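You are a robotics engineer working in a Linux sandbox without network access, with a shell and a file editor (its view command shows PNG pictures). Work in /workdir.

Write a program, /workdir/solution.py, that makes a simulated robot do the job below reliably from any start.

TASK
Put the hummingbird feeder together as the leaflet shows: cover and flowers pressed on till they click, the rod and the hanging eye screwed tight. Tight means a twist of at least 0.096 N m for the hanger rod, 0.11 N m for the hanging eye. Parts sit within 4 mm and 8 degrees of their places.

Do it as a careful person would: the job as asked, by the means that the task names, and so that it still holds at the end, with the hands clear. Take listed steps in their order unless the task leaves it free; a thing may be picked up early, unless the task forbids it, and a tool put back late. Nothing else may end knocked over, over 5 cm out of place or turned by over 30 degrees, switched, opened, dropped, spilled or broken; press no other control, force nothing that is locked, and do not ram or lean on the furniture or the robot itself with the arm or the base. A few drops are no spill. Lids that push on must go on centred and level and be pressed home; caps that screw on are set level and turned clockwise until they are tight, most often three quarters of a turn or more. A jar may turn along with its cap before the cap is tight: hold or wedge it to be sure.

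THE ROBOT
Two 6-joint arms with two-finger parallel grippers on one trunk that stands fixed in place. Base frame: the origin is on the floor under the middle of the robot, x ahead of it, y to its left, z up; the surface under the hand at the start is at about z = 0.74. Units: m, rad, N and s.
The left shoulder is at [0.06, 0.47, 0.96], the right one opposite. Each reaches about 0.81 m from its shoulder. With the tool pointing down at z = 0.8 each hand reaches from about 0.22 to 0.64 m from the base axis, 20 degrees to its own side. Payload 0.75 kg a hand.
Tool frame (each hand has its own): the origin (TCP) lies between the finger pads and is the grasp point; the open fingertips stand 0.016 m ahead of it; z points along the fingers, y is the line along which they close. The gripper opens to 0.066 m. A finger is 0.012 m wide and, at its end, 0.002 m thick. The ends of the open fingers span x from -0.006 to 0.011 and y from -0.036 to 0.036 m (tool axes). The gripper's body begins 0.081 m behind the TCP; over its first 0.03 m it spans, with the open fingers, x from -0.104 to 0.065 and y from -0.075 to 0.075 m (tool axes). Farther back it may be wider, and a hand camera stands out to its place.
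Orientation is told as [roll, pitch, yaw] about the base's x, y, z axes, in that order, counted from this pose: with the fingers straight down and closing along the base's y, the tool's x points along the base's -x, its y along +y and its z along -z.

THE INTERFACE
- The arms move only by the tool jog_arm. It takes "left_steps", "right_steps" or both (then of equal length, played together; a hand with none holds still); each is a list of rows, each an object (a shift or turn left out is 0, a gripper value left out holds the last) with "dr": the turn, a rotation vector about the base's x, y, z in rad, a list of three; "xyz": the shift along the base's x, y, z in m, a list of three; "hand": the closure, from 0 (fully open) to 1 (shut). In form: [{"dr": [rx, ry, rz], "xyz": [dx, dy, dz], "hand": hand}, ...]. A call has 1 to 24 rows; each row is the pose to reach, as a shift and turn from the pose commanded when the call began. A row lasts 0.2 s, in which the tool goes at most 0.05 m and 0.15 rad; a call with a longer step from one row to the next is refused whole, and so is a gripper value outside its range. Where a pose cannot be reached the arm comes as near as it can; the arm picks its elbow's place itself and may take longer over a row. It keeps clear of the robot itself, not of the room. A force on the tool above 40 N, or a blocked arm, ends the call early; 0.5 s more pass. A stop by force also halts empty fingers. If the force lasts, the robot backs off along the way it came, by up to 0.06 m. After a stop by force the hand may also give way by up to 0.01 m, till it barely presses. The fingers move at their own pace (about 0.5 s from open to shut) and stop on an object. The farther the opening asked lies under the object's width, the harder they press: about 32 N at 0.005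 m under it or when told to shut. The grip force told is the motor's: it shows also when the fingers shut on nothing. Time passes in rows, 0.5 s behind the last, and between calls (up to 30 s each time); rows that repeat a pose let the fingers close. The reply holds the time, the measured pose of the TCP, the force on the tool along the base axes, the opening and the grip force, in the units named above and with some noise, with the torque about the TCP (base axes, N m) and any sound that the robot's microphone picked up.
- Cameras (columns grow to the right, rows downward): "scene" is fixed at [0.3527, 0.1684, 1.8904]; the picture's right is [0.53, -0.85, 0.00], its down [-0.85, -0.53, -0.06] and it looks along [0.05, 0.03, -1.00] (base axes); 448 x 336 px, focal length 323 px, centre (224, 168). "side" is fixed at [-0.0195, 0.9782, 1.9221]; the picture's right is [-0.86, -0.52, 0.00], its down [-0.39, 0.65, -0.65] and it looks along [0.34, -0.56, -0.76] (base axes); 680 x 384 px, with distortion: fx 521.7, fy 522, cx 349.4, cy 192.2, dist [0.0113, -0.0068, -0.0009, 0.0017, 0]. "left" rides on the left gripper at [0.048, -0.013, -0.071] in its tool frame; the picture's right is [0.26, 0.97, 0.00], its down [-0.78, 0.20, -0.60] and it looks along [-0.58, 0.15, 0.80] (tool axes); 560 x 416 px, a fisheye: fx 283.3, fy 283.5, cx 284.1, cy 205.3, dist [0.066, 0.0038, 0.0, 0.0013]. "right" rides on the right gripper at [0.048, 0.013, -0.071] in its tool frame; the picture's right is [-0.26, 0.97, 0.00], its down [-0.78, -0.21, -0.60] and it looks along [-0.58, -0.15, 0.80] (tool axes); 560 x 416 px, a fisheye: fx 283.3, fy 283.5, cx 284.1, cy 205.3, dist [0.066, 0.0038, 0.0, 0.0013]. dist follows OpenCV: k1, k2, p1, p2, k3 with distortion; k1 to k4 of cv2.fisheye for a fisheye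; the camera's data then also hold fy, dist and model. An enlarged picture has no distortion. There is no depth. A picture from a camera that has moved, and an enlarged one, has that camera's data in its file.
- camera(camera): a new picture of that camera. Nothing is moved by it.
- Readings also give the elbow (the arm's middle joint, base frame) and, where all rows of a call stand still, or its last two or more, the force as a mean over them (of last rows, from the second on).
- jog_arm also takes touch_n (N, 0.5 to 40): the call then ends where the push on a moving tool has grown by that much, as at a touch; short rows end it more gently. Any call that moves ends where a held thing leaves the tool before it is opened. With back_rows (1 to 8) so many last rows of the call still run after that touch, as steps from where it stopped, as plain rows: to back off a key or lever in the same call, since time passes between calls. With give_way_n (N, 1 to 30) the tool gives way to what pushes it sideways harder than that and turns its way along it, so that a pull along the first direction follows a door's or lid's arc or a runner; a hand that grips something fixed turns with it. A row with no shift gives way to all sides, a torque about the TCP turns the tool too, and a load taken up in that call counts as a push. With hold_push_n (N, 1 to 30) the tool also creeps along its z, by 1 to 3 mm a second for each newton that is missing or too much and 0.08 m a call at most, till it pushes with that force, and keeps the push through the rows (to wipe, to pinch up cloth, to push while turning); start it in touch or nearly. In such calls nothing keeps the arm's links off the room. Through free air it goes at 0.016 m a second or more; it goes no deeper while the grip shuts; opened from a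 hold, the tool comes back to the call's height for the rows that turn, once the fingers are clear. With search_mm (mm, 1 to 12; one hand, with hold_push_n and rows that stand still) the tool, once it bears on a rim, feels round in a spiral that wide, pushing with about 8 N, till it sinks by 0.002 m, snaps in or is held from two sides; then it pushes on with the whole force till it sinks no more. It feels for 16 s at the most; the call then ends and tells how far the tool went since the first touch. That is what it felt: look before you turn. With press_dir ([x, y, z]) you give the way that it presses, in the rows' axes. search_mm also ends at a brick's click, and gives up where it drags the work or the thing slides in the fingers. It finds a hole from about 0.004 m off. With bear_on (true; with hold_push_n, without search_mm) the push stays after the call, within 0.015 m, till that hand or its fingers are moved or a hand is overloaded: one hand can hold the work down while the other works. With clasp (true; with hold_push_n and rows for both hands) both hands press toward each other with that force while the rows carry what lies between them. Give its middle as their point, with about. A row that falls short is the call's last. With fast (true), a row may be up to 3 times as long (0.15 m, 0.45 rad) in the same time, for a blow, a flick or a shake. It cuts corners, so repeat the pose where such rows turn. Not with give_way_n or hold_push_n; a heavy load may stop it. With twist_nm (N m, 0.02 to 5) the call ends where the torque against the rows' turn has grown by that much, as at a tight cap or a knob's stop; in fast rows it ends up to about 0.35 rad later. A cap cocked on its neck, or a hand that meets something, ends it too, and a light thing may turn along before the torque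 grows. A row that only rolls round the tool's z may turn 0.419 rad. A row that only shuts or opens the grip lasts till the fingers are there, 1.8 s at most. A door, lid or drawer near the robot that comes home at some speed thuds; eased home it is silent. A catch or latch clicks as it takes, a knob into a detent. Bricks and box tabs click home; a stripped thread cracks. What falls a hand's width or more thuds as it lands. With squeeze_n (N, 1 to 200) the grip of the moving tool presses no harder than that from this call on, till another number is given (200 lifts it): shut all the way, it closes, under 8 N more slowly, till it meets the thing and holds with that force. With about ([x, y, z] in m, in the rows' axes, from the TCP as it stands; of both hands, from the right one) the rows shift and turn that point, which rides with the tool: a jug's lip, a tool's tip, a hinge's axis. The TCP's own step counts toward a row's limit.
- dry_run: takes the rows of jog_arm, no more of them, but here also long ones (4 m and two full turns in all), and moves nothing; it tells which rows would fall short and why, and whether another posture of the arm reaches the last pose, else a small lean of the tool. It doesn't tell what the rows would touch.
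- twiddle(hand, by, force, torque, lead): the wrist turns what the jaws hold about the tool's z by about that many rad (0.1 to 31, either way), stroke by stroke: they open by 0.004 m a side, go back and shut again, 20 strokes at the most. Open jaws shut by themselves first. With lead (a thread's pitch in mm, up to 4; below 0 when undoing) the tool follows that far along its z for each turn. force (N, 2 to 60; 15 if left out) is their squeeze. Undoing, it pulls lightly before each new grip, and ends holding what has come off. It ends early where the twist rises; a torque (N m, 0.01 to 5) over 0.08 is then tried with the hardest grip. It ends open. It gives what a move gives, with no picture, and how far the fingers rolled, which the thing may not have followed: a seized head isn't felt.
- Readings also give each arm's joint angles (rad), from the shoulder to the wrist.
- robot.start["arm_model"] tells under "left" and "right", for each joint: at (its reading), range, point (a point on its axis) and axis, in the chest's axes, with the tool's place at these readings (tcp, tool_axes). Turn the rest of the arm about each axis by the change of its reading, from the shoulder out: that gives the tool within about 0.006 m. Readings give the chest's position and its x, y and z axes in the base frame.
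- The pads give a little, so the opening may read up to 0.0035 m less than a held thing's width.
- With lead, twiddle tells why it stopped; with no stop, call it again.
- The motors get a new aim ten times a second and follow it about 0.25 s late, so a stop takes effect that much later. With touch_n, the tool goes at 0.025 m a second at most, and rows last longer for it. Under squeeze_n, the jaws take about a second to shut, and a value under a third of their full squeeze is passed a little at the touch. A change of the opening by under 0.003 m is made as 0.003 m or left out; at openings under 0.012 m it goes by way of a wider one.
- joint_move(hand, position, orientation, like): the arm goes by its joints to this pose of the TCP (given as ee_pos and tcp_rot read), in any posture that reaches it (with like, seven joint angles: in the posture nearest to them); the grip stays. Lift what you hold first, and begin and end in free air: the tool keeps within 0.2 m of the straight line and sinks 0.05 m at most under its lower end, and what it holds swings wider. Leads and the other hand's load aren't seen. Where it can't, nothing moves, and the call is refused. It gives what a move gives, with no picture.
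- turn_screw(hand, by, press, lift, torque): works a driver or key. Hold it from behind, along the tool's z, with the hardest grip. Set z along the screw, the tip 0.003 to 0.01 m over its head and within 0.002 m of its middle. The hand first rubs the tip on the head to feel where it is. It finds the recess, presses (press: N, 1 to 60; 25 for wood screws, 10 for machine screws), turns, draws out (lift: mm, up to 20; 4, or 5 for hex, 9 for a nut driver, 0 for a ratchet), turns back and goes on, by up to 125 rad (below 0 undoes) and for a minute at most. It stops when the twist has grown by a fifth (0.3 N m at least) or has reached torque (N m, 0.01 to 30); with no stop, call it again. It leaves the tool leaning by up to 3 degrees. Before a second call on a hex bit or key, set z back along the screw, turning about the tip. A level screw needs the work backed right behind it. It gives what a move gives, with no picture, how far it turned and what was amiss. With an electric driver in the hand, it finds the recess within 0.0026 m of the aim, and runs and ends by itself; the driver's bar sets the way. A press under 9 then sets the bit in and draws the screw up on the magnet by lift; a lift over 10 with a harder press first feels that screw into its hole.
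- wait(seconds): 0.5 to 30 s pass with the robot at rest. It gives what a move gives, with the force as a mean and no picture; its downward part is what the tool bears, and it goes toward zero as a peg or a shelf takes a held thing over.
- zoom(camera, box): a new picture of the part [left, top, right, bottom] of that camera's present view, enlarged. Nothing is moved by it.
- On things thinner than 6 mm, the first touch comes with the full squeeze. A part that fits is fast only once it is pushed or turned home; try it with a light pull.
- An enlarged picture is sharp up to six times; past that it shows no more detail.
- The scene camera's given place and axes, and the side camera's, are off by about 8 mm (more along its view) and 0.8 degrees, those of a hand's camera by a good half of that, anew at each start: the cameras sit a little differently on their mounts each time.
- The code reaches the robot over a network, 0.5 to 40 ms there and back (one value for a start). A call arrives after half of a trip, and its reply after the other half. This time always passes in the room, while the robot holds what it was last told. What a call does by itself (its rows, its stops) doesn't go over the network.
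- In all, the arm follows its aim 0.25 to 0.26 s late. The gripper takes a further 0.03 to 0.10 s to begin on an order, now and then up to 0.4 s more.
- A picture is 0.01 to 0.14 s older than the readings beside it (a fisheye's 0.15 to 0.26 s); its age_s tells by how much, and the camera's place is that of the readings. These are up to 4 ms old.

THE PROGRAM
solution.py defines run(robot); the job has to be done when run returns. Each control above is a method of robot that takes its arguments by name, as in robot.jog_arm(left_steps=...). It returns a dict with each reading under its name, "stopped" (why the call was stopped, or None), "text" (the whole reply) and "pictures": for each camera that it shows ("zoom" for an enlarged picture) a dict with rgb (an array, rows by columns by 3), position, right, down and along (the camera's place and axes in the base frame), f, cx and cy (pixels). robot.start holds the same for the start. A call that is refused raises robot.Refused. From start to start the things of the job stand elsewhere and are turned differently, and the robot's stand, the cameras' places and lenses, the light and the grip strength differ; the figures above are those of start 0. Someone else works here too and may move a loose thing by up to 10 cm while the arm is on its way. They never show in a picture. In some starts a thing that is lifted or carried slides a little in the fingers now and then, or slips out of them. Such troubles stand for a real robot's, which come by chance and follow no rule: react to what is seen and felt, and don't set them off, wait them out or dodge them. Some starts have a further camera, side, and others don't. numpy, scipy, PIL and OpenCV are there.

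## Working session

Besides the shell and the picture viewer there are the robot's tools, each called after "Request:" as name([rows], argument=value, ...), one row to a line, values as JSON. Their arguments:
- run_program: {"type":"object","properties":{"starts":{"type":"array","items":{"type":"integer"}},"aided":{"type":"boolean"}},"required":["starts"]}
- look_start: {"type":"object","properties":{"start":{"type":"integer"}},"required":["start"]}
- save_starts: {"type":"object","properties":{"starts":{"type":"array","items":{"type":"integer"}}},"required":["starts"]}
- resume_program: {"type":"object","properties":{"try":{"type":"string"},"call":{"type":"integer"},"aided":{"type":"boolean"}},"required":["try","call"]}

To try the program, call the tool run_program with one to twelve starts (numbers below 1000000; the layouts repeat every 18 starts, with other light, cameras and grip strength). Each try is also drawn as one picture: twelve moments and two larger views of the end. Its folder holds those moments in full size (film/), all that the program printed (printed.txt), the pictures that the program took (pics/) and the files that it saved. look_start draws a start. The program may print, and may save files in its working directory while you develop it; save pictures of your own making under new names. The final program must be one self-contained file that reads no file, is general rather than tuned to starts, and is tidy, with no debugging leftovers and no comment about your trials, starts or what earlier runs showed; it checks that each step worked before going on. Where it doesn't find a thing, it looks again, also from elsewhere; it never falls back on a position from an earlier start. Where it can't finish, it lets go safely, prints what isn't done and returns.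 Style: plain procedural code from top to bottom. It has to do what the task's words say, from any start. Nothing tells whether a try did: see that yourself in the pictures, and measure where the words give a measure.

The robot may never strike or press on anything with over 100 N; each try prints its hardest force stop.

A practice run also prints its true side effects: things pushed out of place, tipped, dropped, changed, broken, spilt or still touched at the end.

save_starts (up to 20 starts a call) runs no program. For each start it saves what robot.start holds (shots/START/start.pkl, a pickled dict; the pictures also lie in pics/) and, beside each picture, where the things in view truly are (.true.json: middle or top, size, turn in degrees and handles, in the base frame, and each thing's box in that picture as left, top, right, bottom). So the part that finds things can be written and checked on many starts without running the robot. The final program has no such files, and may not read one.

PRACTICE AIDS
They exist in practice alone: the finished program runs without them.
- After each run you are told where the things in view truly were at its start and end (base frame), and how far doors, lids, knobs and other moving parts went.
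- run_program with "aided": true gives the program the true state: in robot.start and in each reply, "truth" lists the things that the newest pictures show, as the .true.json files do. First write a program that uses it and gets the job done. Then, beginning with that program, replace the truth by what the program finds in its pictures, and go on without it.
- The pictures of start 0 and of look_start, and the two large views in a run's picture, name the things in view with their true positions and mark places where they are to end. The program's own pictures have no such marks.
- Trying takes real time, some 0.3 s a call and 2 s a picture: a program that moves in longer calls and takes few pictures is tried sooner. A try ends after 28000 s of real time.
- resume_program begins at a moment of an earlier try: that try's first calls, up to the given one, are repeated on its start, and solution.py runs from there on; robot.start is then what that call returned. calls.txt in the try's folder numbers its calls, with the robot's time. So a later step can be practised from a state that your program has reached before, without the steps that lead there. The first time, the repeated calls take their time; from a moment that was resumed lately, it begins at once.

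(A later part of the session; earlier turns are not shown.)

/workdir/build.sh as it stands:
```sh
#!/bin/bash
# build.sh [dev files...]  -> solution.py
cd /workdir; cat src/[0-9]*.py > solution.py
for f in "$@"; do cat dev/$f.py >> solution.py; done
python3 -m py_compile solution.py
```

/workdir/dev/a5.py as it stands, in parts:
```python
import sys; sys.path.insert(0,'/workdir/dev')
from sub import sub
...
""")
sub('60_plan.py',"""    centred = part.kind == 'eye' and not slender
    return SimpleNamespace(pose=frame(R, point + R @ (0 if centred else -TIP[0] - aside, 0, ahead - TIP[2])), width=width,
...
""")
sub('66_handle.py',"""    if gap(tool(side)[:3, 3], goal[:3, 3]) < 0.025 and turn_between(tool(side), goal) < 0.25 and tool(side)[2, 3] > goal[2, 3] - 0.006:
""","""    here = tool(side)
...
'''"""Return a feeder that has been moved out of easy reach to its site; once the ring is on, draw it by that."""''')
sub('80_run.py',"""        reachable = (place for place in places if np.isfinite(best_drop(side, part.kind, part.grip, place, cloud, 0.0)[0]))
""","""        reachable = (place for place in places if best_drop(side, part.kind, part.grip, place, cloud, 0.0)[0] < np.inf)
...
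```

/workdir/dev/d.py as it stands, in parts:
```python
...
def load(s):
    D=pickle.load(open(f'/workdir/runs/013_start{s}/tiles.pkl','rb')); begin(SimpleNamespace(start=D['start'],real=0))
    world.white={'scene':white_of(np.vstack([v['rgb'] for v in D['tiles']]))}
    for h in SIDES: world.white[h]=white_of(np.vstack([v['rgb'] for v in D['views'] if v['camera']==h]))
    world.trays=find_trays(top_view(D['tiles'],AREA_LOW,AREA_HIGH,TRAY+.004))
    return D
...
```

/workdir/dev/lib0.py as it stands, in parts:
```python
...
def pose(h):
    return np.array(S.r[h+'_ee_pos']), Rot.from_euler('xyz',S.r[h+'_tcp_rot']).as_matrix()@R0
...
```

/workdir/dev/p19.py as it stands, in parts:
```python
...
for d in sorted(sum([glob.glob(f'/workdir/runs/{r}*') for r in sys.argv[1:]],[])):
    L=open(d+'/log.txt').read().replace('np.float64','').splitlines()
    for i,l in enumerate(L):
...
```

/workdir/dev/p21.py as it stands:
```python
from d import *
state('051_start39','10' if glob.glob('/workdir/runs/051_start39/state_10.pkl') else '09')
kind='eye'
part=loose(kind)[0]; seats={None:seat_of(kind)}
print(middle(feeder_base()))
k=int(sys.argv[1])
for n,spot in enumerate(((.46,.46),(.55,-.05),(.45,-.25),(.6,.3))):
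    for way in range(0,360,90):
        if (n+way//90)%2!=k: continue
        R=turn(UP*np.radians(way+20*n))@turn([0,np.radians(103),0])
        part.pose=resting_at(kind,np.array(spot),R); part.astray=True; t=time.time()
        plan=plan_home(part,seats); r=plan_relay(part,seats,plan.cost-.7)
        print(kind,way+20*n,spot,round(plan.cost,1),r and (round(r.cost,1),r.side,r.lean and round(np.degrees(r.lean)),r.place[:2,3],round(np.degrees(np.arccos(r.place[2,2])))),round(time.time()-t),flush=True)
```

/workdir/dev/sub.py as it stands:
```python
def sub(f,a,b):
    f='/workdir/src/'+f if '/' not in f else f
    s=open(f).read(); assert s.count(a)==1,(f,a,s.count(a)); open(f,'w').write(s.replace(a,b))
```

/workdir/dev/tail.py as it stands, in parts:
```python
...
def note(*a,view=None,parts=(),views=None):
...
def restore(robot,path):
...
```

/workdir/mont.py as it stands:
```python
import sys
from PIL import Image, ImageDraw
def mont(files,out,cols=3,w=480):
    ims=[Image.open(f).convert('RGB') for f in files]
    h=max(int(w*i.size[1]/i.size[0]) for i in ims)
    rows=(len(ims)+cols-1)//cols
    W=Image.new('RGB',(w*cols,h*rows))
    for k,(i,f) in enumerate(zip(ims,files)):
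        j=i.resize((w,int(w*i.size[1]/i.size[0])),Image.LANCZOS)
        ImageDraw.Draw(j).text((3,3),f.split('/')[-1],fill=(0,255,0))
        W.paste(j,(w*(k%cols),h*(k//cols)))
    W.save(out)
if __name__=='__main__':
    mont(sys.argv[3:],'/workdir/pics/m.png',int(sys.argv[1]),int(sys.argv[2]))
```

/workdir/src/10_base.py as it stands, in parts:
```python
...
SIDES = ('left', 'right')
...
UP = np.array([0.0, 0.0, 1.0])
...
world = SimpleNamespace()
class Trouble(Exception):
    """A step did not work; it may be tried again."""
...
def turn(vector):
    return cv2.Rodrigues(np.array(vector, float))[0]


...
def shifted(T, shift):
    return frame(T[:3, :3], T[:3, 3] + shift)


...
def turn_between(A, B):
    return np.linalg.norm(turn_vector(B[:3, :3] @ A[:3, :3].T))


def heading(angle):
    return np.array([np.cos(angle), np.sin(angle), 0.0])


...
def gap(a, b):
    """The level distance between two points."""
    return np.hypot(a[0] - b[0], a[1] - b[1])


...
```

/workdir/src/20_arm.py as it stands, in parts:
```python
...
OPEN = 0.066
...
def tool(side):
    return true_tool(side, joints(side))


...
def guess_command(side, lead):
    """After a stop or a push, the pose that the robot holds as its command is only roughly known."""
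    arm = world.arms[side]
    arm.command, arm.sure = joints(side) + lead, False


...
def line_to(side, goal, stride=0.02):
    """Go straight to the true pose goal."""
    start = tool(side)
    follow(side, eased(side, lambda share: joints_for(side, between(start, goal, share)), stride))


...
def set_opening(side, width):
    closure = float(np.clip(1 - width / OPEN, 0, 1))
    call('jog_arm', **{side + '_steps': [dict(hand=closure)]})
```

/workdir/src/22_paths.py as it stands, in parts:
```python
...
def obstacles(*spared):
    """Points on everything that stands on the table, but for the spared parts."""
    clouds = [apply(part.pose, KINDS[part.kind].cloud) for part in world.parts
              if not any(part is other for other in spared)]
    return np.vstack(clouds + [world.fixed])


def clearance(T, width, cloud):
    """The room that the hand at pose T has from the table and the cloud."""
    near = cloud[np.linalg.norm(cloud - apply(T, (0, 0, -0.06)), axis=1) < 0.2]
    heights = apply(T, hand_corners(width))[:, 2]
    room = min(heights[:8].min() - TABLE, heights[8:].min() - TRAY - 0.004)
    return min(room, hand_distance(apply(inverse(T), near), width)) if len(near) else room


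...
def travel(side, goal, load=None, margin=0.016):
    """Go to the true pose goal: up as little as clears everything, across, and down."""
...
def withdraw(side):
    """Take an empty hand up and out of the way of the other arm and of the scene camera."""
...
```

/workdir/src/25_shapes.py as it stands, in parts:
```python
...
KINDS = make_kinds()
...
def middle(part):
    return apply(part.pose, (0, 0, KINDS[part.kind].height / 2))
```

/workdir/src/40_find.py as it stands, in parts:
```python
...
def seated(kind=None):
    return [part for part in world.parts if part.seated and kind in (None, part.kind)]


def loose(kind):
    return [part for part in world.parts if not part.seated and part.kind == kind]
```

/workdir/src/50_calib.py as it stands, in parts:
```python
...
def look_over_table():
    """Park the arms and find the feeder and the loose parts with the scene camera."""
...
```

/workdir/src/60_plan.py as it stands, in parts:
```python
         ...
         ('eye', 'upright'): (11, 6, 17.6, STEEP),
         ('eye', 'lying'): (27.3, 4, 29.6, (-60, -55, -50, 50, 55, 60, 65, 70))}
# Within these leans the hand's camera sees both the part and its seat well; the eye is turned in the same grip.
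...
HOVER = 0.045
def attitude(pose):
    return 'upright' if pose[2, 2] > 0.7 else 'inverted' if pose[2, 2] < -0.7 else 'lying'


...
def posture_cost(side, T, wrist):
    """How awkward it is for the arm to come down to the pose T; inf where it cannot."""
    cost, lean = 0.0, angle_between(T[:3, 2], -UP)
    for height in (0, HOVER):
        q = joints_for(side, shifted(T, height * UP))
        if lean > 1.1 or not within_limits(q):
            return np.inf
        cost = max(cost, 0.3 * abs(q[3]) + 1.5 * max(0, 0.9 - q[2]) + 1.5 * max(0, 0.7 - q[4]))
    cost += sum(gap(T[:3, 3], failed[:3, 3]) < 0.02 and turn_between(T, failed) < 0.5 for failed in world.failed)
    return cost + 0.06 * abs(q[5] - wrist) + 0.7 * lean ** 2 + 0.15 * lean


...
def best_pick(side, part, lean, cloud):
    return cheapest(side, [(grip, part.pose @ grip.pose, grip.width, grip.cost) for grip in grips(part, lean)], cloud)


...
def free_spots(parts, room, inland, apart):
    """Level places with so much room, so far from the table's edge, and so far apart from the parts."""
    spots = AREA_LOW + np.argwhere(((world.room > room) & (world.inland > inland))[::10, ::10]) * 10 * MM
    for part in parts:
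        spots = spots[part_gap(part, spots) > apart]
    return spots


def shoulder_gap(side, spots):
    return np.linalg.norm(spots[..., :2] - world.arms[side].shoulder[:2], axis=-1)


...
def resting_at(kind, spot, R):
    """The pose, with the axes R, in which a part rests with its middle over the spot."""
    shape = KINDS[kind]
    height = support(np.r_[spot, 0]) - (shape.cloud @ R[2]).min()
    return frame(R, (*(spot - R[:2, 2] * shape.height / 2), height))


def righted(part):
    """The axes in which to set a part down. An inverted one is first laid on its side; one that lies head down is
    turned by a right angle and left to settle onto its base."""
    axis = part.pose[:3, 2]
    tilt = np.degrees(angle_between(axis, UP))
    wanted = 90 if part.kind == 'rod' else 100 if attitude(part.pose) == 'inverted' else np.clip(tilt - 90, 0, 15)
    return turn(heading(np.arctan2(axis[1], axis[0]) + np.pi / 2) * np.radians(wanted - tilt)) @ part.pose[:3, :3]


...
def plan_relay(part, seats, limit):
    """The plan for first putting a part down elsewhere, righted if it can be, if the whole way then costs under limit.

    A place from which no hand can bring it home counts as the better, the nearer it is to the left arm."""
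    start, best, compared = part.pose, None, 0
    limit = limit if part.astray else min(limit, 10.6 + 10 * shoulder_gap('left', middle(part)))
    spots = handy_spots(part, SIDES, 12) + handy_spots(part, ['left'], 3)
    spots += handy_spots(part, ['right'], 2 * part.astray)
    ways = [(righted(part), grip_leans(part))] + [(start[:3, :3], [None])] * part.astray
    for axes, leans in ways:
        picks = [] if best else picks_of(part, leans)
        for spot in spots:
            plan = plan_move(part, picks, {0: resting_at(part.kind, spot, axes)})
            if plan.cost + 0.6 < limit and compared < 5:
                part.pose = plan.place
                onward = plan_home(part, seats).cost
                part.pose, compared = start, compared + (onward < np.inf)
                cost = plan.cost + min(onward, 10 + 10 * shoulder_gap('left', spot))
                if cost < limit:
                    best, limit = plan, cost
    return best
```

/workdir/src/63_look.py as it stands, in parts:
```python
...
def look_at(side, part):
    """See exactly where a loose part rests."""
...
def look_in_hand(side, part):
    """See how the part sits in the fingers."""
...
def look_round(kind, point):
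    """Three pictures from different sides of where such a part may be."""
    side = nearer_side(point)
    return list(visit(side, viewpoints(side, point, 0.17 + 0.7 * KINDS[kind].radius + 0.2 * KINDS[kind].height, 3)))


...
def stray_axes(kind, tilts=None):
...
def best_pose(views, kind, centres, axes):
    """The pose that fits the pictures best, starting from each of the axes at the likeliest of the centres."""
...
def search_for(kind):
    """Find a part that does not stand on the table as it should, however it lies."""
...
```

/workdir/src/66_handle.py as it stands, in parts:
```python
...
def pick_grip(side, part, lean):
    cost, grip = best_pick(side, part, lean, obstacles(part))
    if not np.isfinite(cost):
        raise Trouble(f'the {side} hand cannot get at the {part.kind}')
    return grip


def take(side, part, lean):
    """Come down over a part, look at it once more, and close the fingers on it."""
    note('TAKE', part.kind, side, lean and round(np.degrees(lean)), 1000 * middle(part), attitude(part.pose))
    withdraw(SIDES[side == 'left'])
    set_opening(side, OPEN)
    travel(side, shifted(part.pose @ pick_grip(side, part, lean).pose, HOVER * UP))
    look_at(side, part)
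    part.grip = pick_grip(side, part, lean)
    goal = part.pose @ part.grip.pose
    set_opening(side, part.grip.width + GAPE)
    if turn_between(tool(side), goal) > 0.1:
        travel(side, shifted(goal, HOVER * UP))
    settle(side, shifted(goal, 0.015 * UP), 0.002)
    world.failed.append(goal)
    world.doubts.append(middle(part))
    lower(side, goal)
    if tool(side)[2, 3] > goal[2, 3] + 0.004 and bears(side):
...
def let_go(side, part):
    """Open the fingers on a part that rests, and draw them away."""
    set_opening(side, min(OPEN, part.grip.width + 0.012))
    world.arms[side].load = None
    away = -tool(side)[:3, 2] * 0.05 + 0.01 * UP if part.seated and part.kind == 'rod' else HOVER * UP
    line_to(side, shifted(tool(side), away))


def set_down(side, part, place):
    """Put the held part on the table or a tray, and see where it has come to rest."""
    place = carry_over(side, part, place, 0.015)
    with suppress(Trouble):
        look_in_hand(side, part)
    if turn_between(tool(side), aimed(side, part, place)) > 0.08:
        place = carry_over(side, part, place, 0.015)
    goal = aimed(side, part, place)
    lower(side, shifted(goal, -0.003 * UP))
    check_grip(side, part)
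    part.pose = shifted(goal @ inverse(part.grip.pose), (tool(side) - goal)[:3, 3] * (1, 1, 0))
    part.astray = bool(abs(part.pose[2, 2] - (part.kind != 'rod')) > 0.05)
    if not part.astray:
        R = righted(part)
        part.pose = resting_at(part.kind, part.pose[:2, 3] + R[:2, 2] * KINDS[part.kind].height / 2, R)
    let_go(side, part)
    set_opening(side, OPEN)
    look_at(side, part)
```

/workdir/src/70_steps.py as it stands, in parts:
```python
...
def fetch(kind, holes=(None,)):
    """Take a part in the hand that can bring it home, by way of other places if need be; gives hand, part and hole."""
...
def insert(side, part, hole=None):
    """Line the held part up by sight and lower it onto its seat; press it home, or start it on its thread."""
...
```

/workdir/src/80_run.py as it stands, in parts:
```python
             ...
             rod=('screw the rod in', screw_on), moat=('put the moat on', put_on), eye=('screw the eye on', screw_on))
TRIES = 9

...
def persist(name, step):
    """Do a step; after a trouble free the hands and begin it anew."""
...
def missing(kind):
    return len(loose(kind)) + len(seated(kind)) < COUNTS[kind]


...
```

View /workdir/pics/m.png

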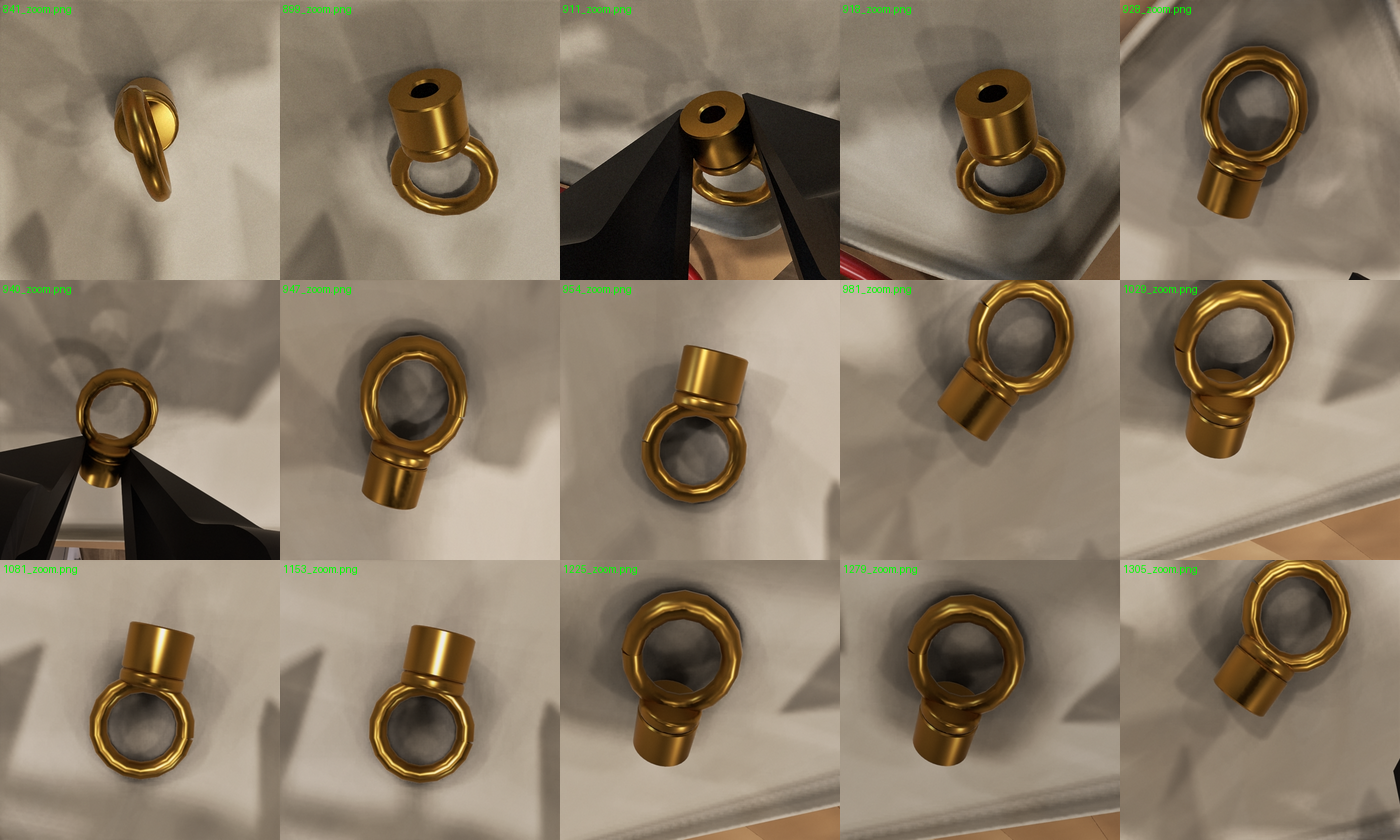

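```bash
cd /workdir && cp solution.py old/final_053.py && ./build.sh tail full
```

```text
(no output)
```

Request:
run_program(starts=[109,108,110], aided=true)

```text
start 109: the program ran to its end; ended at 1533 s after 942 calls; force stops 0; side effects: none; picture: runs/054_start109/film.png
truly, at the start (base frame, m): nectar bowl middle [0.545, 0.22, 0.757], turned -108.0 degrees; perch ring middle [0.493, 0.482, 0.751], turned -87.0 degrees; ant moat middle [0.659, -0.164, 0.756], turned -174.0 degrees; feeder cover middle [0.591, -0.023, 0.757], turned 106.0 degrees; feeding flower middle [0.396, -0.001, 0.754], turned -87.0 degrees; feeding flower middle [0.399, -0.063, 0.754], turned -87.0 degrees; feeding flower middle [0.402, -0.125, 0.754], turned -87.0 degrees; feeding flower middle [0.462, 0.095, 0.75], turned 177.0 degrees; feeding flower middle [0.479, -0.075, 0.754], turned 130.0 degrees; hanger rod middle [0.661, 0.51, 0.753], turned -177.0 degrees; hanging eye middle [0.463, -0.185, 0.765], turned -87.0 degrees; cream parts tray middle [0.519, -0.09, 0.747], turned -87.0 degrees
truly, at the end (base frame, m): nectar bowl middle [0.408, 0.148, 0.757], turned -133.0 degrees; perch ring middle [0.408, 0.146, 0.759], turned -151.0 degrees; ant moat middle [0.408, 0.149, 0.88], turned 162.0 degrees; feeder cover middle [0.408, 0.148, 0.781], turned -152.0 degrees; feeding flower middle [0.402, 0.104, 0.781], turned -104.0 degrees; feeding flower middle [0.439, 0.179, 0.781], turned -19.0 degrees; feeding flower middle [0.365, 0.14, 0.781], turned 40.0 degrees; feeding flower middle [0.448, 0.128, 0.781], turned 171.0 degrees; feeding flower middle [0.388, 0.187, 0.781], turned -20.0 degrees; hanger rod middle [0.408, 0.148, 0.832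], turned -168.0 degrees; hanging eye middle [0.408, 0.148, 0.913], turned 76.0 degrees
truly, parts that move: trash can lid turns from 0 (shut) to 94 (open) degrees: -0 at the start, -0 to -0 on the way, -0 at the end
Trying to press the flowers in: the flower is not as it was
END tilts [] todo []

start 108: the program ran to its end; ended at 1352 s after 833 calls; force stops 0; side effects: none; picture: runs/054_start108/film.png
truly, at the start (base frame, m): nectar bowl middle [0.559, 0.286, 0.757], turned -135.0 degrees; perch ring middle [0.45, 0.585, 0.751], turned -90.0 degrees; ant moat middle [0.693, -0.178, 0.752], turned 27.0 degrees; feeder cover middle [0.565, 0.023, 0.757], turned -94.0 degrees; feeding flower middle [0.364, 0.07, 0.754], turned -90.0 degrees; feeding flower middle [0.364, 0.008, 0.754], turned -90.0 degrees; feeding flower middle [0.364, -0.054, 0.754], turned -90.0 degrees; feeding flower middle [0.447, 0.099, 0.754], turned -168.0 degrees; feeding flower middle [0.55, 0.13, 0.75], turned 11.0 degrees; hanger rod middle [0.618, 0.606, 0.753], turned -180.0 degrees; hanging eye middle [0.422, -0.117, 0.765], turned -90.0 degrees; cream parts tray middle [0.482, -0.025, 0.747], turned -90.0 degrees
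truly, at the end (base frame, m): nectar bowl middle [0.362, 0.205, 0.757], turned -162.0 degrees; perch ring middle [0.362, 0.204, 0.759], turned -94.0 degrees; ant moat middle [0.363, 0.204, 0.88], turned -6.0 degrees; feeder cover middle [0.362, 0.205, 0.781], turned 111.0 degrees; feeding flower middle [0.404, 0.221, 0.781], turned -56.0 degrees; feeding flower middle [0.36, 0.249, 0.781], turned 27.0 degrees; feeding flower middle [0.32, 0.217, 0.781], turned 135.0 degrees; feeding flower middle [0.39, 0.171, 0.781], turned -165.0 degrees; feeding flower middle [0.338, 0.168, 0.781], turned -21.0 degrees; hanger rod middle [0.362, 0.205, 0.832], turned 160.0 degrees; hanging eye middle [0.362, 0.205, 0.913], turned 93.0 degrees; cream parts tray middle [0.489, 0.596, 0.747], turned -90.0 degrees
truly, parts that move: trash can lid turns from 0 (shut) to 94 (open) degrees: -0 at the start, -0 to -0 on the way, -0 at the end
END tilts [] todo []

start 110: the program ran to its end; ended at 1505 s after 901 calls; force stops 0; side effects: none; picture: runs/054_start110/film.png
truly, at the start (base frame, m): nectar bowl middle [0.563, 0.173, 0.757], turned 16.0 degrees; perch ring middle [0.437, 0.47, 0.751], turned -91.0 degrees; ant moat middle [0.573, -0.296, 0.752], turned -68.0 degrees; feeder cover middle [0.537, -0.099, 0.757], turned 88.0 degrees; feeding flower middle [0.364, -0.03, 0.754], turned -90.0 degrees; feeding flower middle [0.364, -0.092, 0.754], turned -90.0 degrees; feeding flower middle [0.364, -0.154, 0.754], turned -90.0 degrees; feeding flower middle [0.638, 0.03, 0.75], turned -70.0 degrees; feeding flower middle [0.487, 0.038, 0.75], turned 134.0 degrees; hanger rod middle [0.605, 0.488, 0.753], turned 179.0 degrees; hanging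 eye middle [0.422, -0.217, 0.765], turned -90.0 degrees; cream parts tray middle [0.482, -0.125, 0.747], turned -90.0 degrees
truly, at the end (base frame, m): nectar bowl middle [0.357, 0.117, 0.757], turned -47.0 degrees; perch ring middle [0.355, 0.118, 0.759], turned 147.0 degrees; ant moat middle [0.356, 0.118, 0.88], turned 15.0 degrees; feeder cover middle [0.357, 0.117, 0.781], turned 122.0 degrees; feeding flower middle [0.34, 0.076, 0.781], turned -118.0 degrees; feeding flower middle [0.313, 0.12, 0.781], turned 72.0 degrees; feeding flower middle [0.394, 0.141, 0.781], turned -153.0 degrees; feeding flower middle [0.346, 0.16, 0.781], turned -45.0 degrees; feeding flower middle [0.391, 0.089, 0.781], turned 111.0 degrees; hanger rod middle [0.357, 0.117, 0.832], turned -178.0 degrees; hanging eye middle [0.357, 0.117, 0.913], turned 70.0 degrees; cream parts tray middle [0.477, 0.48, 0.747], turned -91.0 degrees
truly, parts that move: trash can lid turns from 0 (shut) to 94 (open) degrees: -0 at the start, -0 to -0 on the way, -0 at the end
END tilts [] todo []
```

```bash
cd /workdir && echo /workdir/runs/054_start109/state_10.pkl > dev/resume.txt && ./build.sh tail full res
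```

```text
(no output)
```

Request:
resume_program(try="053_start109", call=908, aided=true)

```text
start 109: the program ran to its end; ended at 1972 s after 399 calls; force stops 0; side effects: none; picture: runs/055_start109/film.png
truly, at the start (base frame, m): nectar bowl middle [0.545, 0.22, 0.757], turned -108.0 degrees; perch ring middle [0.493, 0.482, 0.751], turned -87.0 degrees; ant moat middle [0.659, -0.164, 0.756], turned -174.0 degrees; feeder cover middle [0.591, -0.023, 0.757], turned 106.0 degrees; feeding flower middle [0.396, -0.001, 0.754], turned -87.0 degrees; feeding flower middle [0.399, -0.063, 0.754], turned -87.0 degrees; feeding flower middle [0.402, -0.125, 0.754], turned -87.0 degrees; feeding flower middle [0.462, 0.095, 0.75], turned 177.0 degrees; feeding flower middle [0.479, -0.075, 0.754], turned 130.0 degrees; hanger rod middle [0.661, 0.51, 0.753], turned -177.0 degrees; hanging eye middle [0.463, -0.185, 0.765], turned -87.0 degrees; cream parts tray middle [0.519, -0.09, 0.747], turned -87.0 degrees
truly, at the end (base frame, m): nectar bowl middle [0.428, 0.137, 0.757], turned -122.0 degrees; perch ring middle [0.428, 0.137, 0.759], turned -142.0 degrees; ant moat middle [0.428, 0.136, 0.88], turned -173.0 degrees; feeder cover middle [0.428, 0.137, 0.781], turned -142.0 degrees; feeding flower middle [0.43, 0.093, 0.781], turned -118.0 degrees; feeding flower middle [0.401, 0.171, 0.781], turned 74.0 degrees; feeding flower middle [0.387, 0.122, 0.781], turned -57.0 degrees; feeding flower middle [0.47, 0.125, 0.781], turned -178.0 degrees; feeding flower middle [0.453, 0.173, 0.781], turned -46.0 degrees; hanger rod middle [0.428, 0.137, 0.832], turned -148.0 degrees; hanging eye middle [0.431, 0.577, 0.751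], turned 142.0 degrees
truly, parts that move: trash can lid turns from 0 (shut) to 94 (open) degrees: -0 at the start, -0 to -0 on the way, -0 at the end
Trying to screw the eye on: the eye is not as it was
Trying to screw the eye on: the fingers missed the eye
Trying to screw the eye on: the fingers missed the eye
Trying to screw the eye on: the left hand cannot get at the eye
Trying to screw the eye on: the left hand cannot get at the eye
Trying to screw the eye on: the left hand cannot get at the eye
Trying to screw the eye on: the left hand cannot get at the eye
Trying to screw the eye on: the left hand cannot get at the eye
Trying to screw the eye on: the left hand cannot get at the eye
Giving up could not screw the eye on
```

```bash
cd /workdir && grep -v -E "^\[[0-9]+\] (roll|  seen|detect|feeder shift)" runs/055_start109/log.txt | sed 's/np.float64//g' | cut -c1-190 | head -90
```

```text
[778] STEP eye
[779] CHECKPOINT 10
[779] clock 1337 2 1431
[791] TABLE [('eye', [442, 547])]
[791] PLAN eye 0.61 left None
[791] TAKE eye left 0.0 [442.38 546.82 765.  ] upright
[795] locate eye -0.37 -0.37 [ 0.17 -0.39  0.  ] [-0.04  0.01 -8.1 ] v0795_1
[795] TROUBLE screw the eye on the eye is not as it was
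[807] TABLE []
[818] best_pose eye [(-0.4), (-0.44), (-0.45)] [420.78 132.94 915.09] 9
[836] best_pose eye [(0.61), (0.6), (0.59), (0.59), (0.59), (0.59)] [431.85 538.2  751.84] 100
[836] PLAN eye inf  ((2.36), 'left', array([0.47, 0.56]))
[836] TAKE eye left -55 [431.85 538.2  751.84] lying
[842] locate eye 0.64 0.64 [ 0.09 -0.5   0.82] [ 1.88 -2.38 -0.91] v0842_8
[845] lower 16.0 [ 2.9  -0.87  1.54] [-4.5, 0.4, 5.6]
[846] lower 9.6 [1.31 0.37 1.27] [1.6, 0.1, 1.9]
[848] grip [ 0.18 -0.85  0.02] 0.0062 0.0296
[848] TROUBLE screw the eye on the fingers missed the eye
[860] TABLE []
[871] best_pose eye [(-0.39), (-0.44), (-0.46)] [419.91 133.4  914.18] 5
[889] best_pose eye [(0.64), (0.64), (0.64), (0.64), (0.64), (0.64)] [427.54 544.16 751.6 ] 100
[889] PLAN eye inf  ((2.36), 'left', array([0.47, 0.56]))
[889] TAKE eye left 60 [427.54 544.16 751.6 ] lying
[894] locate eye 0.7 0.7 [ 0.23 -0.59  0.61] [4.53 2.49 2.14] v0894_15
[898] lower 16.3 [ 2.98 -0.69  0.35] [-4.8, -0.1, 5.3]
[899] lower 8.6 [1.64 0.04 0.78] [1.7, 0.3, 2.9]
[901] grip [-2.26  1.03 -1.23] 0.0042 0.0296
[901] TROUBLE screw the eye on the fingers missed the eye
[914] TABLE []
[925] best_pose eye [(-0.47), (-0.47), (-0.48)] [421.63 133.04 913.3 ] 8
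[943] best_pose eye [(0.61), (0.61), (0.6), (0.46), (0.41), (0.4)] [424.73 578.78 750.9 ] 100
[943] PLAN eye inf  ((2.32), 'left', array([0.47, 0.56]))
[943] TAKE eye left -55 [424.73 578.78 750.9 ] lying
[947] locate eye 0.65 0.65 [-1.05 -0.47  2.08] [ 3.35 -3.02  1.03] v0947_22
[947] TROUBLE screw the eye on the left hand cannot get at the eye
[959] TABLE []
[970] best_pose eye [(-0.41), (-0.43), (-0.49)] [421.49 133.25 914.27] 6
[989] best_pose eye [(0.66), (0.64), (0.61), (0.6), (0.58), (0.41)] [424.82 578.74 750.61] 100
[989] PLAN eye inf  ((2.33), 'left', array([0.48, 0.47]))
[989] TAKE eye left -55 [424.82 578.74 750.61] lying
[993] locate eye 0.65 0.65 [-0.83 -0.57  2.45] [ 1.21 -5.99 -0.12] v0993_29
[993] TROUBLE screw the eye on the left hand cannot get at the eye
[1005] TABLE []
[1016] best_pose eye [(-0.39), (-0.42), (-0.45)] [422.2  133.23 912.51] 6
[1034] best_pose eye [(0.62), (0.6), (0.6), (0.59), (0.57), (0.39)] [424.69 579.01 751.08] 101
[1034] PLAN eye inf  ((2.29), 'left', array([0.47, 0.56]))
[1034] TAKE eye left -55 [424.69 579.01 751.08] lying
[1038] locate eye 0.65 0.65 [-0.64 -0.74  1.99] [ 3.97 -1.6   0.59] v1038_36
[1038] TROUBLE screw the eye on the left hand cannot get at the eye
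[1050] TABLE []
[1061] best_pose eye [(-0.4), (-0.43), (-0.49)] [419.81 134.15 917.12] 13
[1079] best_pose eye [(0.61), (0.6), (0.6), (0.59), (0.46), (0.43)] [424.67 578.77 751.01] 101
[1079] PLAN eye inf  ((2.29), 'left', array([0.47, 0.56]))
[1079] TAKE eye left -55 [424.67 578.77 751.01] lying
[1083] locate eye 0.58 0.58 [-0.5  -0.88  1.7 ] [ 1.83 -3.59 -0.4 ] v1083_43
[1083] TROUBLE screw the eye on the left hand cannot get at the eye
[1095] TABLE []
[1106] best_pose eye [(-0.4), (-0.44), (-0.48)] [420.2  133.98 915.64] 12
[1125] best_pose eye [(0.64), (0.64), (0.64), (0.61), (0.47), (0.47)] [424.9  579.01 751.08] 100
[1125] PLAN eye inf  ((2.27), 'left', array([0.47, 0.56]))
[1125] TAKE eye left -55 [424.9  579.01 751.08] lying
[1129] locate eye 0.65 0.65 [-0.59 -1.07  1.75] [ 1.54 -5.53 -1.45] v1129_50
[1129] TROUBLE screw the eye on the left hand cannot get at the eye
[1141] TABLE []
[1152] best_pose eye [(-0.43), (-0.46), (-0.48)] [422.7  133.89 911.82] 7
[1171] best_pose eye [(0.56), (0.54), (0.54), (0.54), (0.41), (0.36)] [424.79 578.79 751.07] 101
[1171] PLAN eye inf  ((2.31), 'left', array([0.47, 0.56]))
[1171] TAKE eye left -55 [424.79 578.79 751.07] lying
[1175] locate eye 0.65 0.65 [-0.8  -0.42  2.06] [ 4.12 -1.51  1.62] v1175_57
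[1175] TROUBLE screw the eye on the left hand cannot get at the eye
```

```bash
cd /workdir && cat > dev/a6.py <<'EOF'
import sys; sys.path.insert(0,'/workdir/dev')
from sub import sub
sub('60_plan.py',"(27.3, 4, 29.6, (-60, -55, -50, 50, 55, 60, 65, 70))}","(10, 5, 17.6, (-60, -55, 60, 65, 70))}")
sub('60_plan.py','''An inverted one is first laid on its side; one that lies head down is
    turned by a right angle and left to settle onto its base."""''','''An inverted one is first laid on its side; a lying eye is raised
    far enough to settle onto its base."""''')
sub('60_plan.py','''    wanted = 90 if part.kind == 'rod' else 100 if attitude(part.pose) == 'inverted' else np.clip(tilt - 90, 0, 15)
''','''    wanted = dict(upright=0, lying=20 * (part.kind == 'eye'), inverted=100)[attitude(part.pose)]
    wanted = 90 if part.kind == 'rod' else wanted
''')
sub('60_plan.py','''    cost += sum(gap(T[:3, 3], failed[:3, 3]) < 0.02 and turn_between(T, failed) < 0.5 for failed in world.failed)
    return cost + 0.06''','''    failures = sum(gap(T[:3, 3], failed[:3, 3]) < 0.02 and turn_between(T, failed) < 0.5 for failed in world.failed)
    return cost + failures ** 4 + 0.06''')
sub('60_plan.py','''picks = [] if best else picks_of''','''picks = [] if best and best.cost < 16 else picks_of''')
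sub('66_handle.py','''    travel(side, shifted(part.pose @ pick_grip(side, part, lean).pose, HOVER * UP))
    look_at(side, part)
    part.grip = pick_grip(side, part, lean)
    goal''','''    planned = pick_grip(side, part, lean)
    travel(side, shifted(part.pose @ planned.pose, HOVER * UP))
    look_at(side, part)
    world.failed.append(part.pose @ planned.pose)
    part.grip = pick_grip(side, part, lean)
    goal''')
sub('66_handle.py','''(part.kind != 'rod')) > 0.05)''','''(part.kind != 'rod')) > 0.07)''')
sub('80_run.py','TRIES = 9','TRIES = 14')
EOF
echo; grep -n "world.failed" src/*.py
```

```text
src/60_plan.py:79:    cost += sum(gap(T[:3, 3], failed[:3, 3]) < 0.02 and turn_between(T, failed) < 0.5 for failed in world.failed)
src/66_handle.py:60:    world.failed.append(goal)
src/66_handle.py:70:    world.failed.pop()
src/80_run.py:17:    world.parts, world.trays, world.heard, world.failed, world.doubts = [], [], [], [], []
```

```bash
cd /workdir && python3 - <<'EOF'
s=open('dev/a6.py').read()
a=s.index("sub('66_handle.py','''    travel(side"); b=s.index("sub('66_handle.py','''(part.kind != 'rod'))")
s=s[:a]+'''sub('66_handle.py',"""    travel(side, shifted(part.pose @ pick_grip(side, part, lean).pose, HOVER * UP))
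    look_at(side, part)
    part.grip = pick_grip(side, part, lean)
""","""    planned = part.pose @ pick_grip(side, part, lean).pose
    travel(side, shifted(planned, HOVER * UP))
    look_at(side, part)
    part.grip = pick_grip(side, part, lean, planned)
""")
sub('66_handle.py',"""def pick_grip(side, part, lean):
    cost, grip = best_pick(side, part, lean, obstacles(part))
    if not np.isfinite(cost):
""","""def pick_grip(side, part, lean, *planned):
    cost, grip = best_pick(side, part, lean, obstacles(part))
    if not np.isfinite(cost):
        world.failed += planned
""")
sub('66_handle.py',"""    let_go(side, part)
    set_opening(side, OPEN)
    look_at(side, part)
""","""    let_go(side, part)
    set_opening(side, OPEN)
    if part.astray:
        look_how_it_lies(part)
    else:
        look_at(side, part)
""")
sub('66_handle.py',"""    set_opening(side, min(OPEN, part.grip.width + 0.012))
    world.arms[side].load = None
""","""    set_opening(side, min(OPEN, part.grip.width + (0.028 if part.kind == 'eye' else 0.012)))
    world.arms[side].load = None
""")
sub('63_look.py',"tilt, height = (0.1, 0.001) if part.astray","tilt, height = (0.01, 0.0005) if part.astray")
sub('63_look.py',"""def stray_spots(views, kind):""",\'\'\'def look_how_it_lies(part):
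    """A part that has been laid on its side may have rolled or tipped."""
    point = middle(part)
    part.pose, score = best_pose(look_round(part.kind, point), part.kind, point[None], stray_axes(part.kind))
    if score < 0.25:
        raise Trouble(f'the {part.kind} is not where it was put')


def stray_spots(views, kind):\'\'\')
'''+s[b:]
open('dev/a6.py','w').write(s)
EOF
python3 dev/a6.py && cat > dev/eyes.py <<'EOF'

def run(robot):
    restore(robot, open('/workdir/dev/resume.txt').read().strip())
    for side in SIDES: guess_command(side,0); world.arms[side].parked=False
    rng=np.random.default_rng(SEED); import __main__
    _insert_stop=[0]
    def cycle():
        look_over_table()
        if loose('eye') and not _insert_stop[0]: world.parts=[p for p in world.parts if p.kind!='eye']
        _insert_stop[0]=1
        if missing('eye'): search_for('eye')
        side,part,_=fetch('eye')
        look_in_hand(side,part)
        note('CYCLE DONE'); print('cycle done',NCALL[0])
        spots=free_spots(seated(),.04,.08,.07); spots=spots[np.minimum(shoulder_gap('left',spots)-.52,1)<0]
        spots=spots[shoulder_gap('left',spots)>.33]
        for _ in range(300):
            spot=spots[rng.integers(len(spots))]
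            place=resting_at('eye',spot,turn(heading(rng.uniform(0,6.3))*.75)@turn(UP*rng.uniform(0,6.3)))
            T=shifted(place@part.grip.pose,.02*UP)
            if posture_cost(side,T,0)<1.5 and clearance(T,OPEN,obstacles(part))>.008: break
        line_to(side,shifted(tool(side),.02*UP)); travel(side,T,part); set_opening(side,.05); world.arms[side].load=None
        line_to(side,shifted(tool(side),.05*UP)); note('TOPPLED',spot)
    for k in range(NCYC):
        _insert_stop[0]=0
        try: persist('cycle',cycle)
        except Trouble as t: print('Giving up',t); break
    for side in SIDES: withdraw(side)
SEED=1; NCYC=6
EOF
./build.sh tail full eyes && cd dev && (OMP_NUM_THREADS=1 timeout 500 python3 p21.py 0 > /tmp/o0 2>&1 &) ; cd /workdir/dev; OMP_NUM_THREADS=1 timeout 500 python3 p21.py 1 > /tmp/o1 2>&1; sleep 8; cat /tmp/o0 /tmp/o1 | sed 's/np.float64//g'
```

```text
[0.3977 0.1465 0.781 ]
eye 0 (0.46, 0.46) inf ((1.5), 'left', 65, array([ 0.3634, -0.0029]), 20) 6
eye 180 (0.46, 0.46) inf ((3.0), 'left', 65, array([ 0.3652, -0.0053]), 20) 6
eye 110 (0.55, -0.05) inf ((2.3), 'left', -60, array([ 0.3643, -0.0044]), 20) 4
eye 290 (0.55, -0.05) inf ((2.2), 'right', -60, array([ 0.356, -0.094]), 20) 4
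eye 40 (0.45, -0.25) inf ((1.8), 'right', 65, array([ 0.3461, -0.0338]), 20) 3
eye 220 (0.45, -0.25) inf ((3.1), 'right', -60, array([ 0.3467, -0.0325]), 20) 4
eye 150 (0.6, 0.3) inf ((2.9), 'left', 65, array([ 0.3329, -0.0008]), 20) 5
eye 330 (0.6, 0.3) inf ((0.2), 'left', None, array([0.4497, 0.5579]), 103) 1
[0.3977 0.1465 0.781 ]
eye 90 (0.46, 0.46) inf ((1.9), 'left', -60, array([ 0.3329, -0.0008]), 20) 6
eye 270 (0.46, 0.46) inf ((2.0), 'left', 65, array([ 0.3329, -0.0008]), 20) 7
eye 20 (0.55, -0.05) inf ((0.8), 'right', None, array([ 0.3197, -0.0028]), 103) 1
eye 200 (0.55, -0.05) inf ((1.9), 'right', 65, array([ 0.3455, -0.0346]), 20) 4
eye 130 (0.45, -0.25) inf ((1.9), 'right', 65, array([ 0.3465, -0.0331]), 20) 3
eye 310 (0.45, -0.25) inf ((2.2), 'right', -60, array([ 0.3565, -0.0631]), 20) 5
eye 60 (0.6, 0.3) inf ((2.9), 'left', -60, array([ 0.3642, -0.0042]), 20) 5
eye 240 (0.6, 0.3) inf ((2.1), 'left', -55, array([0.3466, 0.0029]), 20) 7
```

```bash
cd /workdir && python3 - <<'EOF'
import sys; sys.path.insert(0,'/workdir/dev')
from sub import sub
sub('66_handle.py',"""    set_opening(side, min(OPEN, part.grip.width + (0.028 if part.kind == 'eye' else 0.012)))
""","""    width = np.ptp(KINDS['eye'].cloud @ part.grip.pose[:3, 1]) if part.kind == 'eye' else part.grip.width
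    set_opening(side, min(OPEN, width + 0.012))
""")
EOF
./build.sh tail full eyes
```

```text
(no output)
```

Request:
resume_program(try="053_start109", call=908, aided=true)

```text
start 109: the program ran to its end; ended at 2063 s after 432 calls; force stops 0; side effects: none; picture: runs/056_start109/film.png
truly, at the start (base frame, m): nectar bowl middle [0.545, 0.22, 0.757], turned -108.0 degrees; perch ring middle [0.493, 0.482, 0.751], turned -87.0 degrees; ant moat middle [0.659, -0.164, 0.756], turned -174.0 degrees; feeder cover middle [0.591, -0.023, 0.757], turned 106.0 degrees; feeding flower middle [0.396, -0.001, 0.754], turned -87.0 degrees; feeding flower middle [0.399, -0.063, 0.754], turned -87.0 degrees; feeding flower middle [0.402, -0.125, 0.754], turned -87.0 degrees; feeding flower middle [0.462, 0.095, 0.75], turned 177.0 degrees; feeding flower middle [0.479, -0.075, 0.754], turned 130.0 degrees; hanger rod middle [0.661, 0.51, 0.753], turned -177.0 degrees; hanging eye middle [0.463, -0.185, 0.765], turned -87.0 degrees; cream parts tray middle [0.519, -0.09, 0.747], turned -87.0 degrees
truly, at the end (base frame, m): nectar bowl middle [0.428, 0.137, 0.757], turned -122.0 degrees; perch ring middle [0.428, 0.137, 0.759], turned -142.0 degrees; ant moat middle [0.428, 0.136, 0.88], turned -173.0 degrees; feeder cover middle [0.428, 0.137, 0.781], turned -142.0 degrees; feeding flower middle [0.43, 0.093, 0.781], turned -118.0 degrees; feeding flower middle [0.401, 0.171, 0.781], turned 74.0 degrees; feeding flower middle [0.387, 0.122, 0.781], turned -57.0 degrees; feeding flower middle [0.47, 0.125, 0.781], turned -178.0 degrees; feeding flower middle [0.453, 0.173, 0.781], turned -46.0 degrees; hanger rod middle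 [0.428, 0.137, 0.832], turned -148.0 degrees; hanging eye middle [0.413, 0.453, 0.751], turned -133.0 degrees
cycle done 854
cycle done 932
cycle done 1008
cycle done 1081
cycle done 1130
cycle done 1202
```

```bash
cd /workdir && grep -v -E "^\[[0-9]+\] (roll|  seen|detect|feeder shift|lower|CHECK|clock)" runs/056_start109/log.txt | sed 's/np.float64//g' | cut -c1-150 | head -100
```

```text
[791] TABLE [('eye', [442, 547])]
[809] best_pose eye [(0.64), (0.64), (0.64), (0.63), (0.62), (0.62)] [432.06 538.15 751.74] 99
[809] PLAN eye inf  ((2.4), 'left', array([ 0.4, -0. ]))
[809] TAKE eye left -55 [432.06 538.15 751.74] lying
[814] locate eye 0.37 0.56 [-0.53 -0.39  0.85] [ 0.69 -3.17  0.3 ] v0814_4
[820] grip [-1.57  0.6  -1.62] 0.0172 0.0176
[827] locate eye 0.09 0.61 [0.34 0.85 1.34] [5.46 4.07 7.41] v0827_5
[838] locate eye 0.47 0.47 [-0.33  0.05 -0.  ] [-0.02  0.02  1.41] v0838_6
[838] PLAN eye 0.86 left None
[838] TAKE eye left 0.0 [404.9   -8.11 765.  ] upright
[844] locate eye 0.59 0.59 [0.59 0.12 0.  ] [-0.13  0.12 -0.07] v0844_7
[852] grip [-1.48  0.6  -1.13] 0.017 0.0176
[854] locate eye 0.52 0.52 [-0.07  0.45  0.77] [-0.04  0.61 -0.89] v0854_8
[854] CYCLE DONE
[861] TOPPLED [0.5  0.47]
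[873] TABLE []
[896] best_pose eye [(0.7), (0.69), (0.69), (0.69), (0.69), (0.69)] [496.23 438.04 750.75] 103
[896] PLAN eye inf  ((1.68), 'left', array([0.49, 0.47]))
[896] TAKE eye left 65 [496.23 438.04 750.75] lying
[900] locate eye 0.52 0.52 [-1.16 -0.45  0.18] [0.54 0.05 3.26] v0900_12
[906] grip [-0.64 -0.06 -0.68] 0.0169 0.0176
[912] locate eye 0.47 0.47 [-1.04 -0.24 -0.12] [ 0.68 -0.96 -0.36] v0912_13
[919] locate eye 0.61 0.61 [0.88 0.85 0.  ] [-0.02  0.03 -3.07] v0919_14
[919] PLAN eye 0.56 left None
[919] TAKE eye left 0.0 [488.17 473.62 765.  ] upright
[925] locate eye 0.47 0.47 [-1.01 -0.12  0.  ] [-0.04  0.13 -0.12] v0925_15
[930] grip [ 0.63 -0.36  1.27] 0.017 0.0176
[932] locate eye 0.51 0.51 [0.19 0.19 0.3 ] [ 0.31  0.43 -0.48] v0932_16
[932] CYCLE DONE
[938] TOPPLED [0.49 0.3 ]
[950] TABLE []
[968] best_pose eye [(0.52), (0.51), (0.51), (0.5), (0.5), (0.5)] [465.68 308.77 747.74] 102
[968] PLAN eye inf  ((2.2), 'left', array([0.48, 0.56]))
[968] TAKE eye left -60 [465.68 308.77 747.74] lying
[974] locate eye 0.47 0.47 [0.2  1.45 0.19] [-0.59 -0.23  0.13] v0974_20
[980] grip [-0.08  0.22 -1.05] 0.0172 0.0176
[987] locate eye 0.61 0.61 [-0.08  0.8   0.23] [ 1.15 -2.18 -0.79] v0987_21
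[995] locate eye 0.41 0.41 [ 0.54 -0.1   0.  ] [-0.01  0.01 -1.56] v0995_22
[995] PLAN eye 0.55 left None
[995] TAKE eye left 0.0 [477.06 558.08 765.  ] upright
[1001] locate eye 0.5 0.5 [-1.39 -0.43  0.  ] [-0.05  0.02  0.11] v1001_23
[1006] grip [-0.75 -0.82 -0.21] 0.017 0.0176
[1008] locate eye 0.46 0.46 [-0.52 -0.17  0.1 ] [-0.01 -0.21 -0.1 ] v1008_24
[1008] CYCLE DONE
[1015] TOPPLED [0.43 0.56]
[1027] TABLE [('eye', [402, 592])]
[1045] best_pose eye [(0.69), (0.69), (0.69), (0.69), (0.68), (0.68)] [390.79 598.43 751.32] 103
[1045] PLAN eye inf  ((1.87), 'left', array([0.48, 0.56]))
[1045] TAKE eye left 65 [390.79 598.43 751.32] lying
[1050] locate eye 0.59 0.59 [0.21 1.14 0.53] [-0.24 -0.08  0.09] v1050_28
[1055] grip [0.48 0.54 0.46] 0.0166 0.0176
[1061] locate eye 0.53 0.53 [-1.15  0.14 -0.67] [ 0.06  0.13 -0.13] v1061_29
[1068] locate eye 0.68 0.68 [ 0.59 -0.08  0.  ] [-0.02  0.07 -1.15] v1068_30
[1068] PLAN eye 0.56 left None
[1068] TAKE eye left 0.0 [479.48 557.76 765.  ] upright
[1074] locate eye 0.48 0.48 [-1.45  0.05  0.  ] [-0.04 -0.01 -0.47] v1074_31
[1079] grip [ 0.42  0.65 -0.51] 0.017 0.0176
[1081] locate eye 0.44 0.44 [-0.68  0.44  0.45] [ 0.17 -0.13  0.12] v1081_32
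[1081] CYCLE DONE
[1088] TOPPLED [0.41 0.53]
[1100] TABLE [('eye', [397, 526])]
[1118] best_pose eye [(0.71), (0.71), (0.7), (0.7), (0.7), (0.7)] [396.14 525.53 764.65] 1
[1118] PLAN eye 0.86 left None
[1118] TAKE eye left 0.0 [396.14 525.53 764.65] upright
[1123] locate eye 0.52 0.52 [-0.16 -0.    0.17] [-0.5  -0.66 -0.82] v1123_36
[1128] grip [-0.7  -0.32 -0.83] 0.017 0.0176
[1130] locate eye 0.5 0.5 [-0.51  0.2   0.43] [ 0.25 -0.42  0.1 ] v1130_37
[1130] CYCLE DONE
[1136] TOPPLED [0.53 0.58]
[1147] TABLE [('eye', [543, 573])]
[1165] best_pose eye [(0.73), (0.73), (0.72), (0.72), (0.72), (0.72)] [552.04 563.81 750.94] 103
[1165] PLAN eye inf  ((1.55), 'left', array([0.49, 0.47]))
[1165] TAKE eye left 65 [552.04 563.81 750.94] lying
[1169] locate eye 0.62 0.62 [ 0.92 -0.51  0.11] [0.57 0.77 0.22] v1169_41
[1176] grip [-0.27 -0.56 -1.44] 0.0169 0.0176
[1182] locate eye 0.45 0.45 [-1.34 -0.5   0.04] [ 0.18 -1.12 -0.74] v1182_42
[1189] locate eye 0.65 0.65 [1.27 1.3  0.  ] [-0.02  0.02 -5.86] v1189_43
[1189] PLAN eye 0.56 left None
[1189] TAKE eye left 0.0 [487.87 474.91 765.  ] upright
[1195] locate eye 0.55 0.55 [-0.93 -0.19  0.  ] [-0.01  0.13 -0.16] v1195_44
[1200] grip [-1.21 -1.06 -0.63] 0.017 0.0176
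[1202] locate eye 0.5 0.5 [-0.06 -0.27  0.29] [ 0.41  0.4  -0.58] v1202_45
[1202] CYCLE DONE
[1208] TOPPLED [0.43 0.45]
```

```bash
cd /workdir && cat > dev/zooms.py <<'EOF'
import glob,json,re,sys,os
run,lo,hi=sys.argv[1],int(sys.argv[2]),int(sys.argv[3])
fs=sorted(glob.glob(f'/workdir/runs/{run}/pics/*_zoom.json'),key=lambda f:int(re.search(r'(\d+)_zoom',f).group(1)))
out=[]
for f in fs:
    n=int(re.search(r'(\d+)_zoom',f).group(1)); j=json.load(open(f))
    if lo<=n<=hi and j['position'][2]<1.5: out.append(f.replace('.json','.png'))
print(' '.join(out))
EOF
python3 mont.py 7 200 $(python3 dev/zooms.py 053_start108 745 860 | tr ' ' '\n' | head -14) $(python3 dev/zooms.py 053_start110 790 960| tr ' ' '\n' | head -21)
```

```text
(no output)
```

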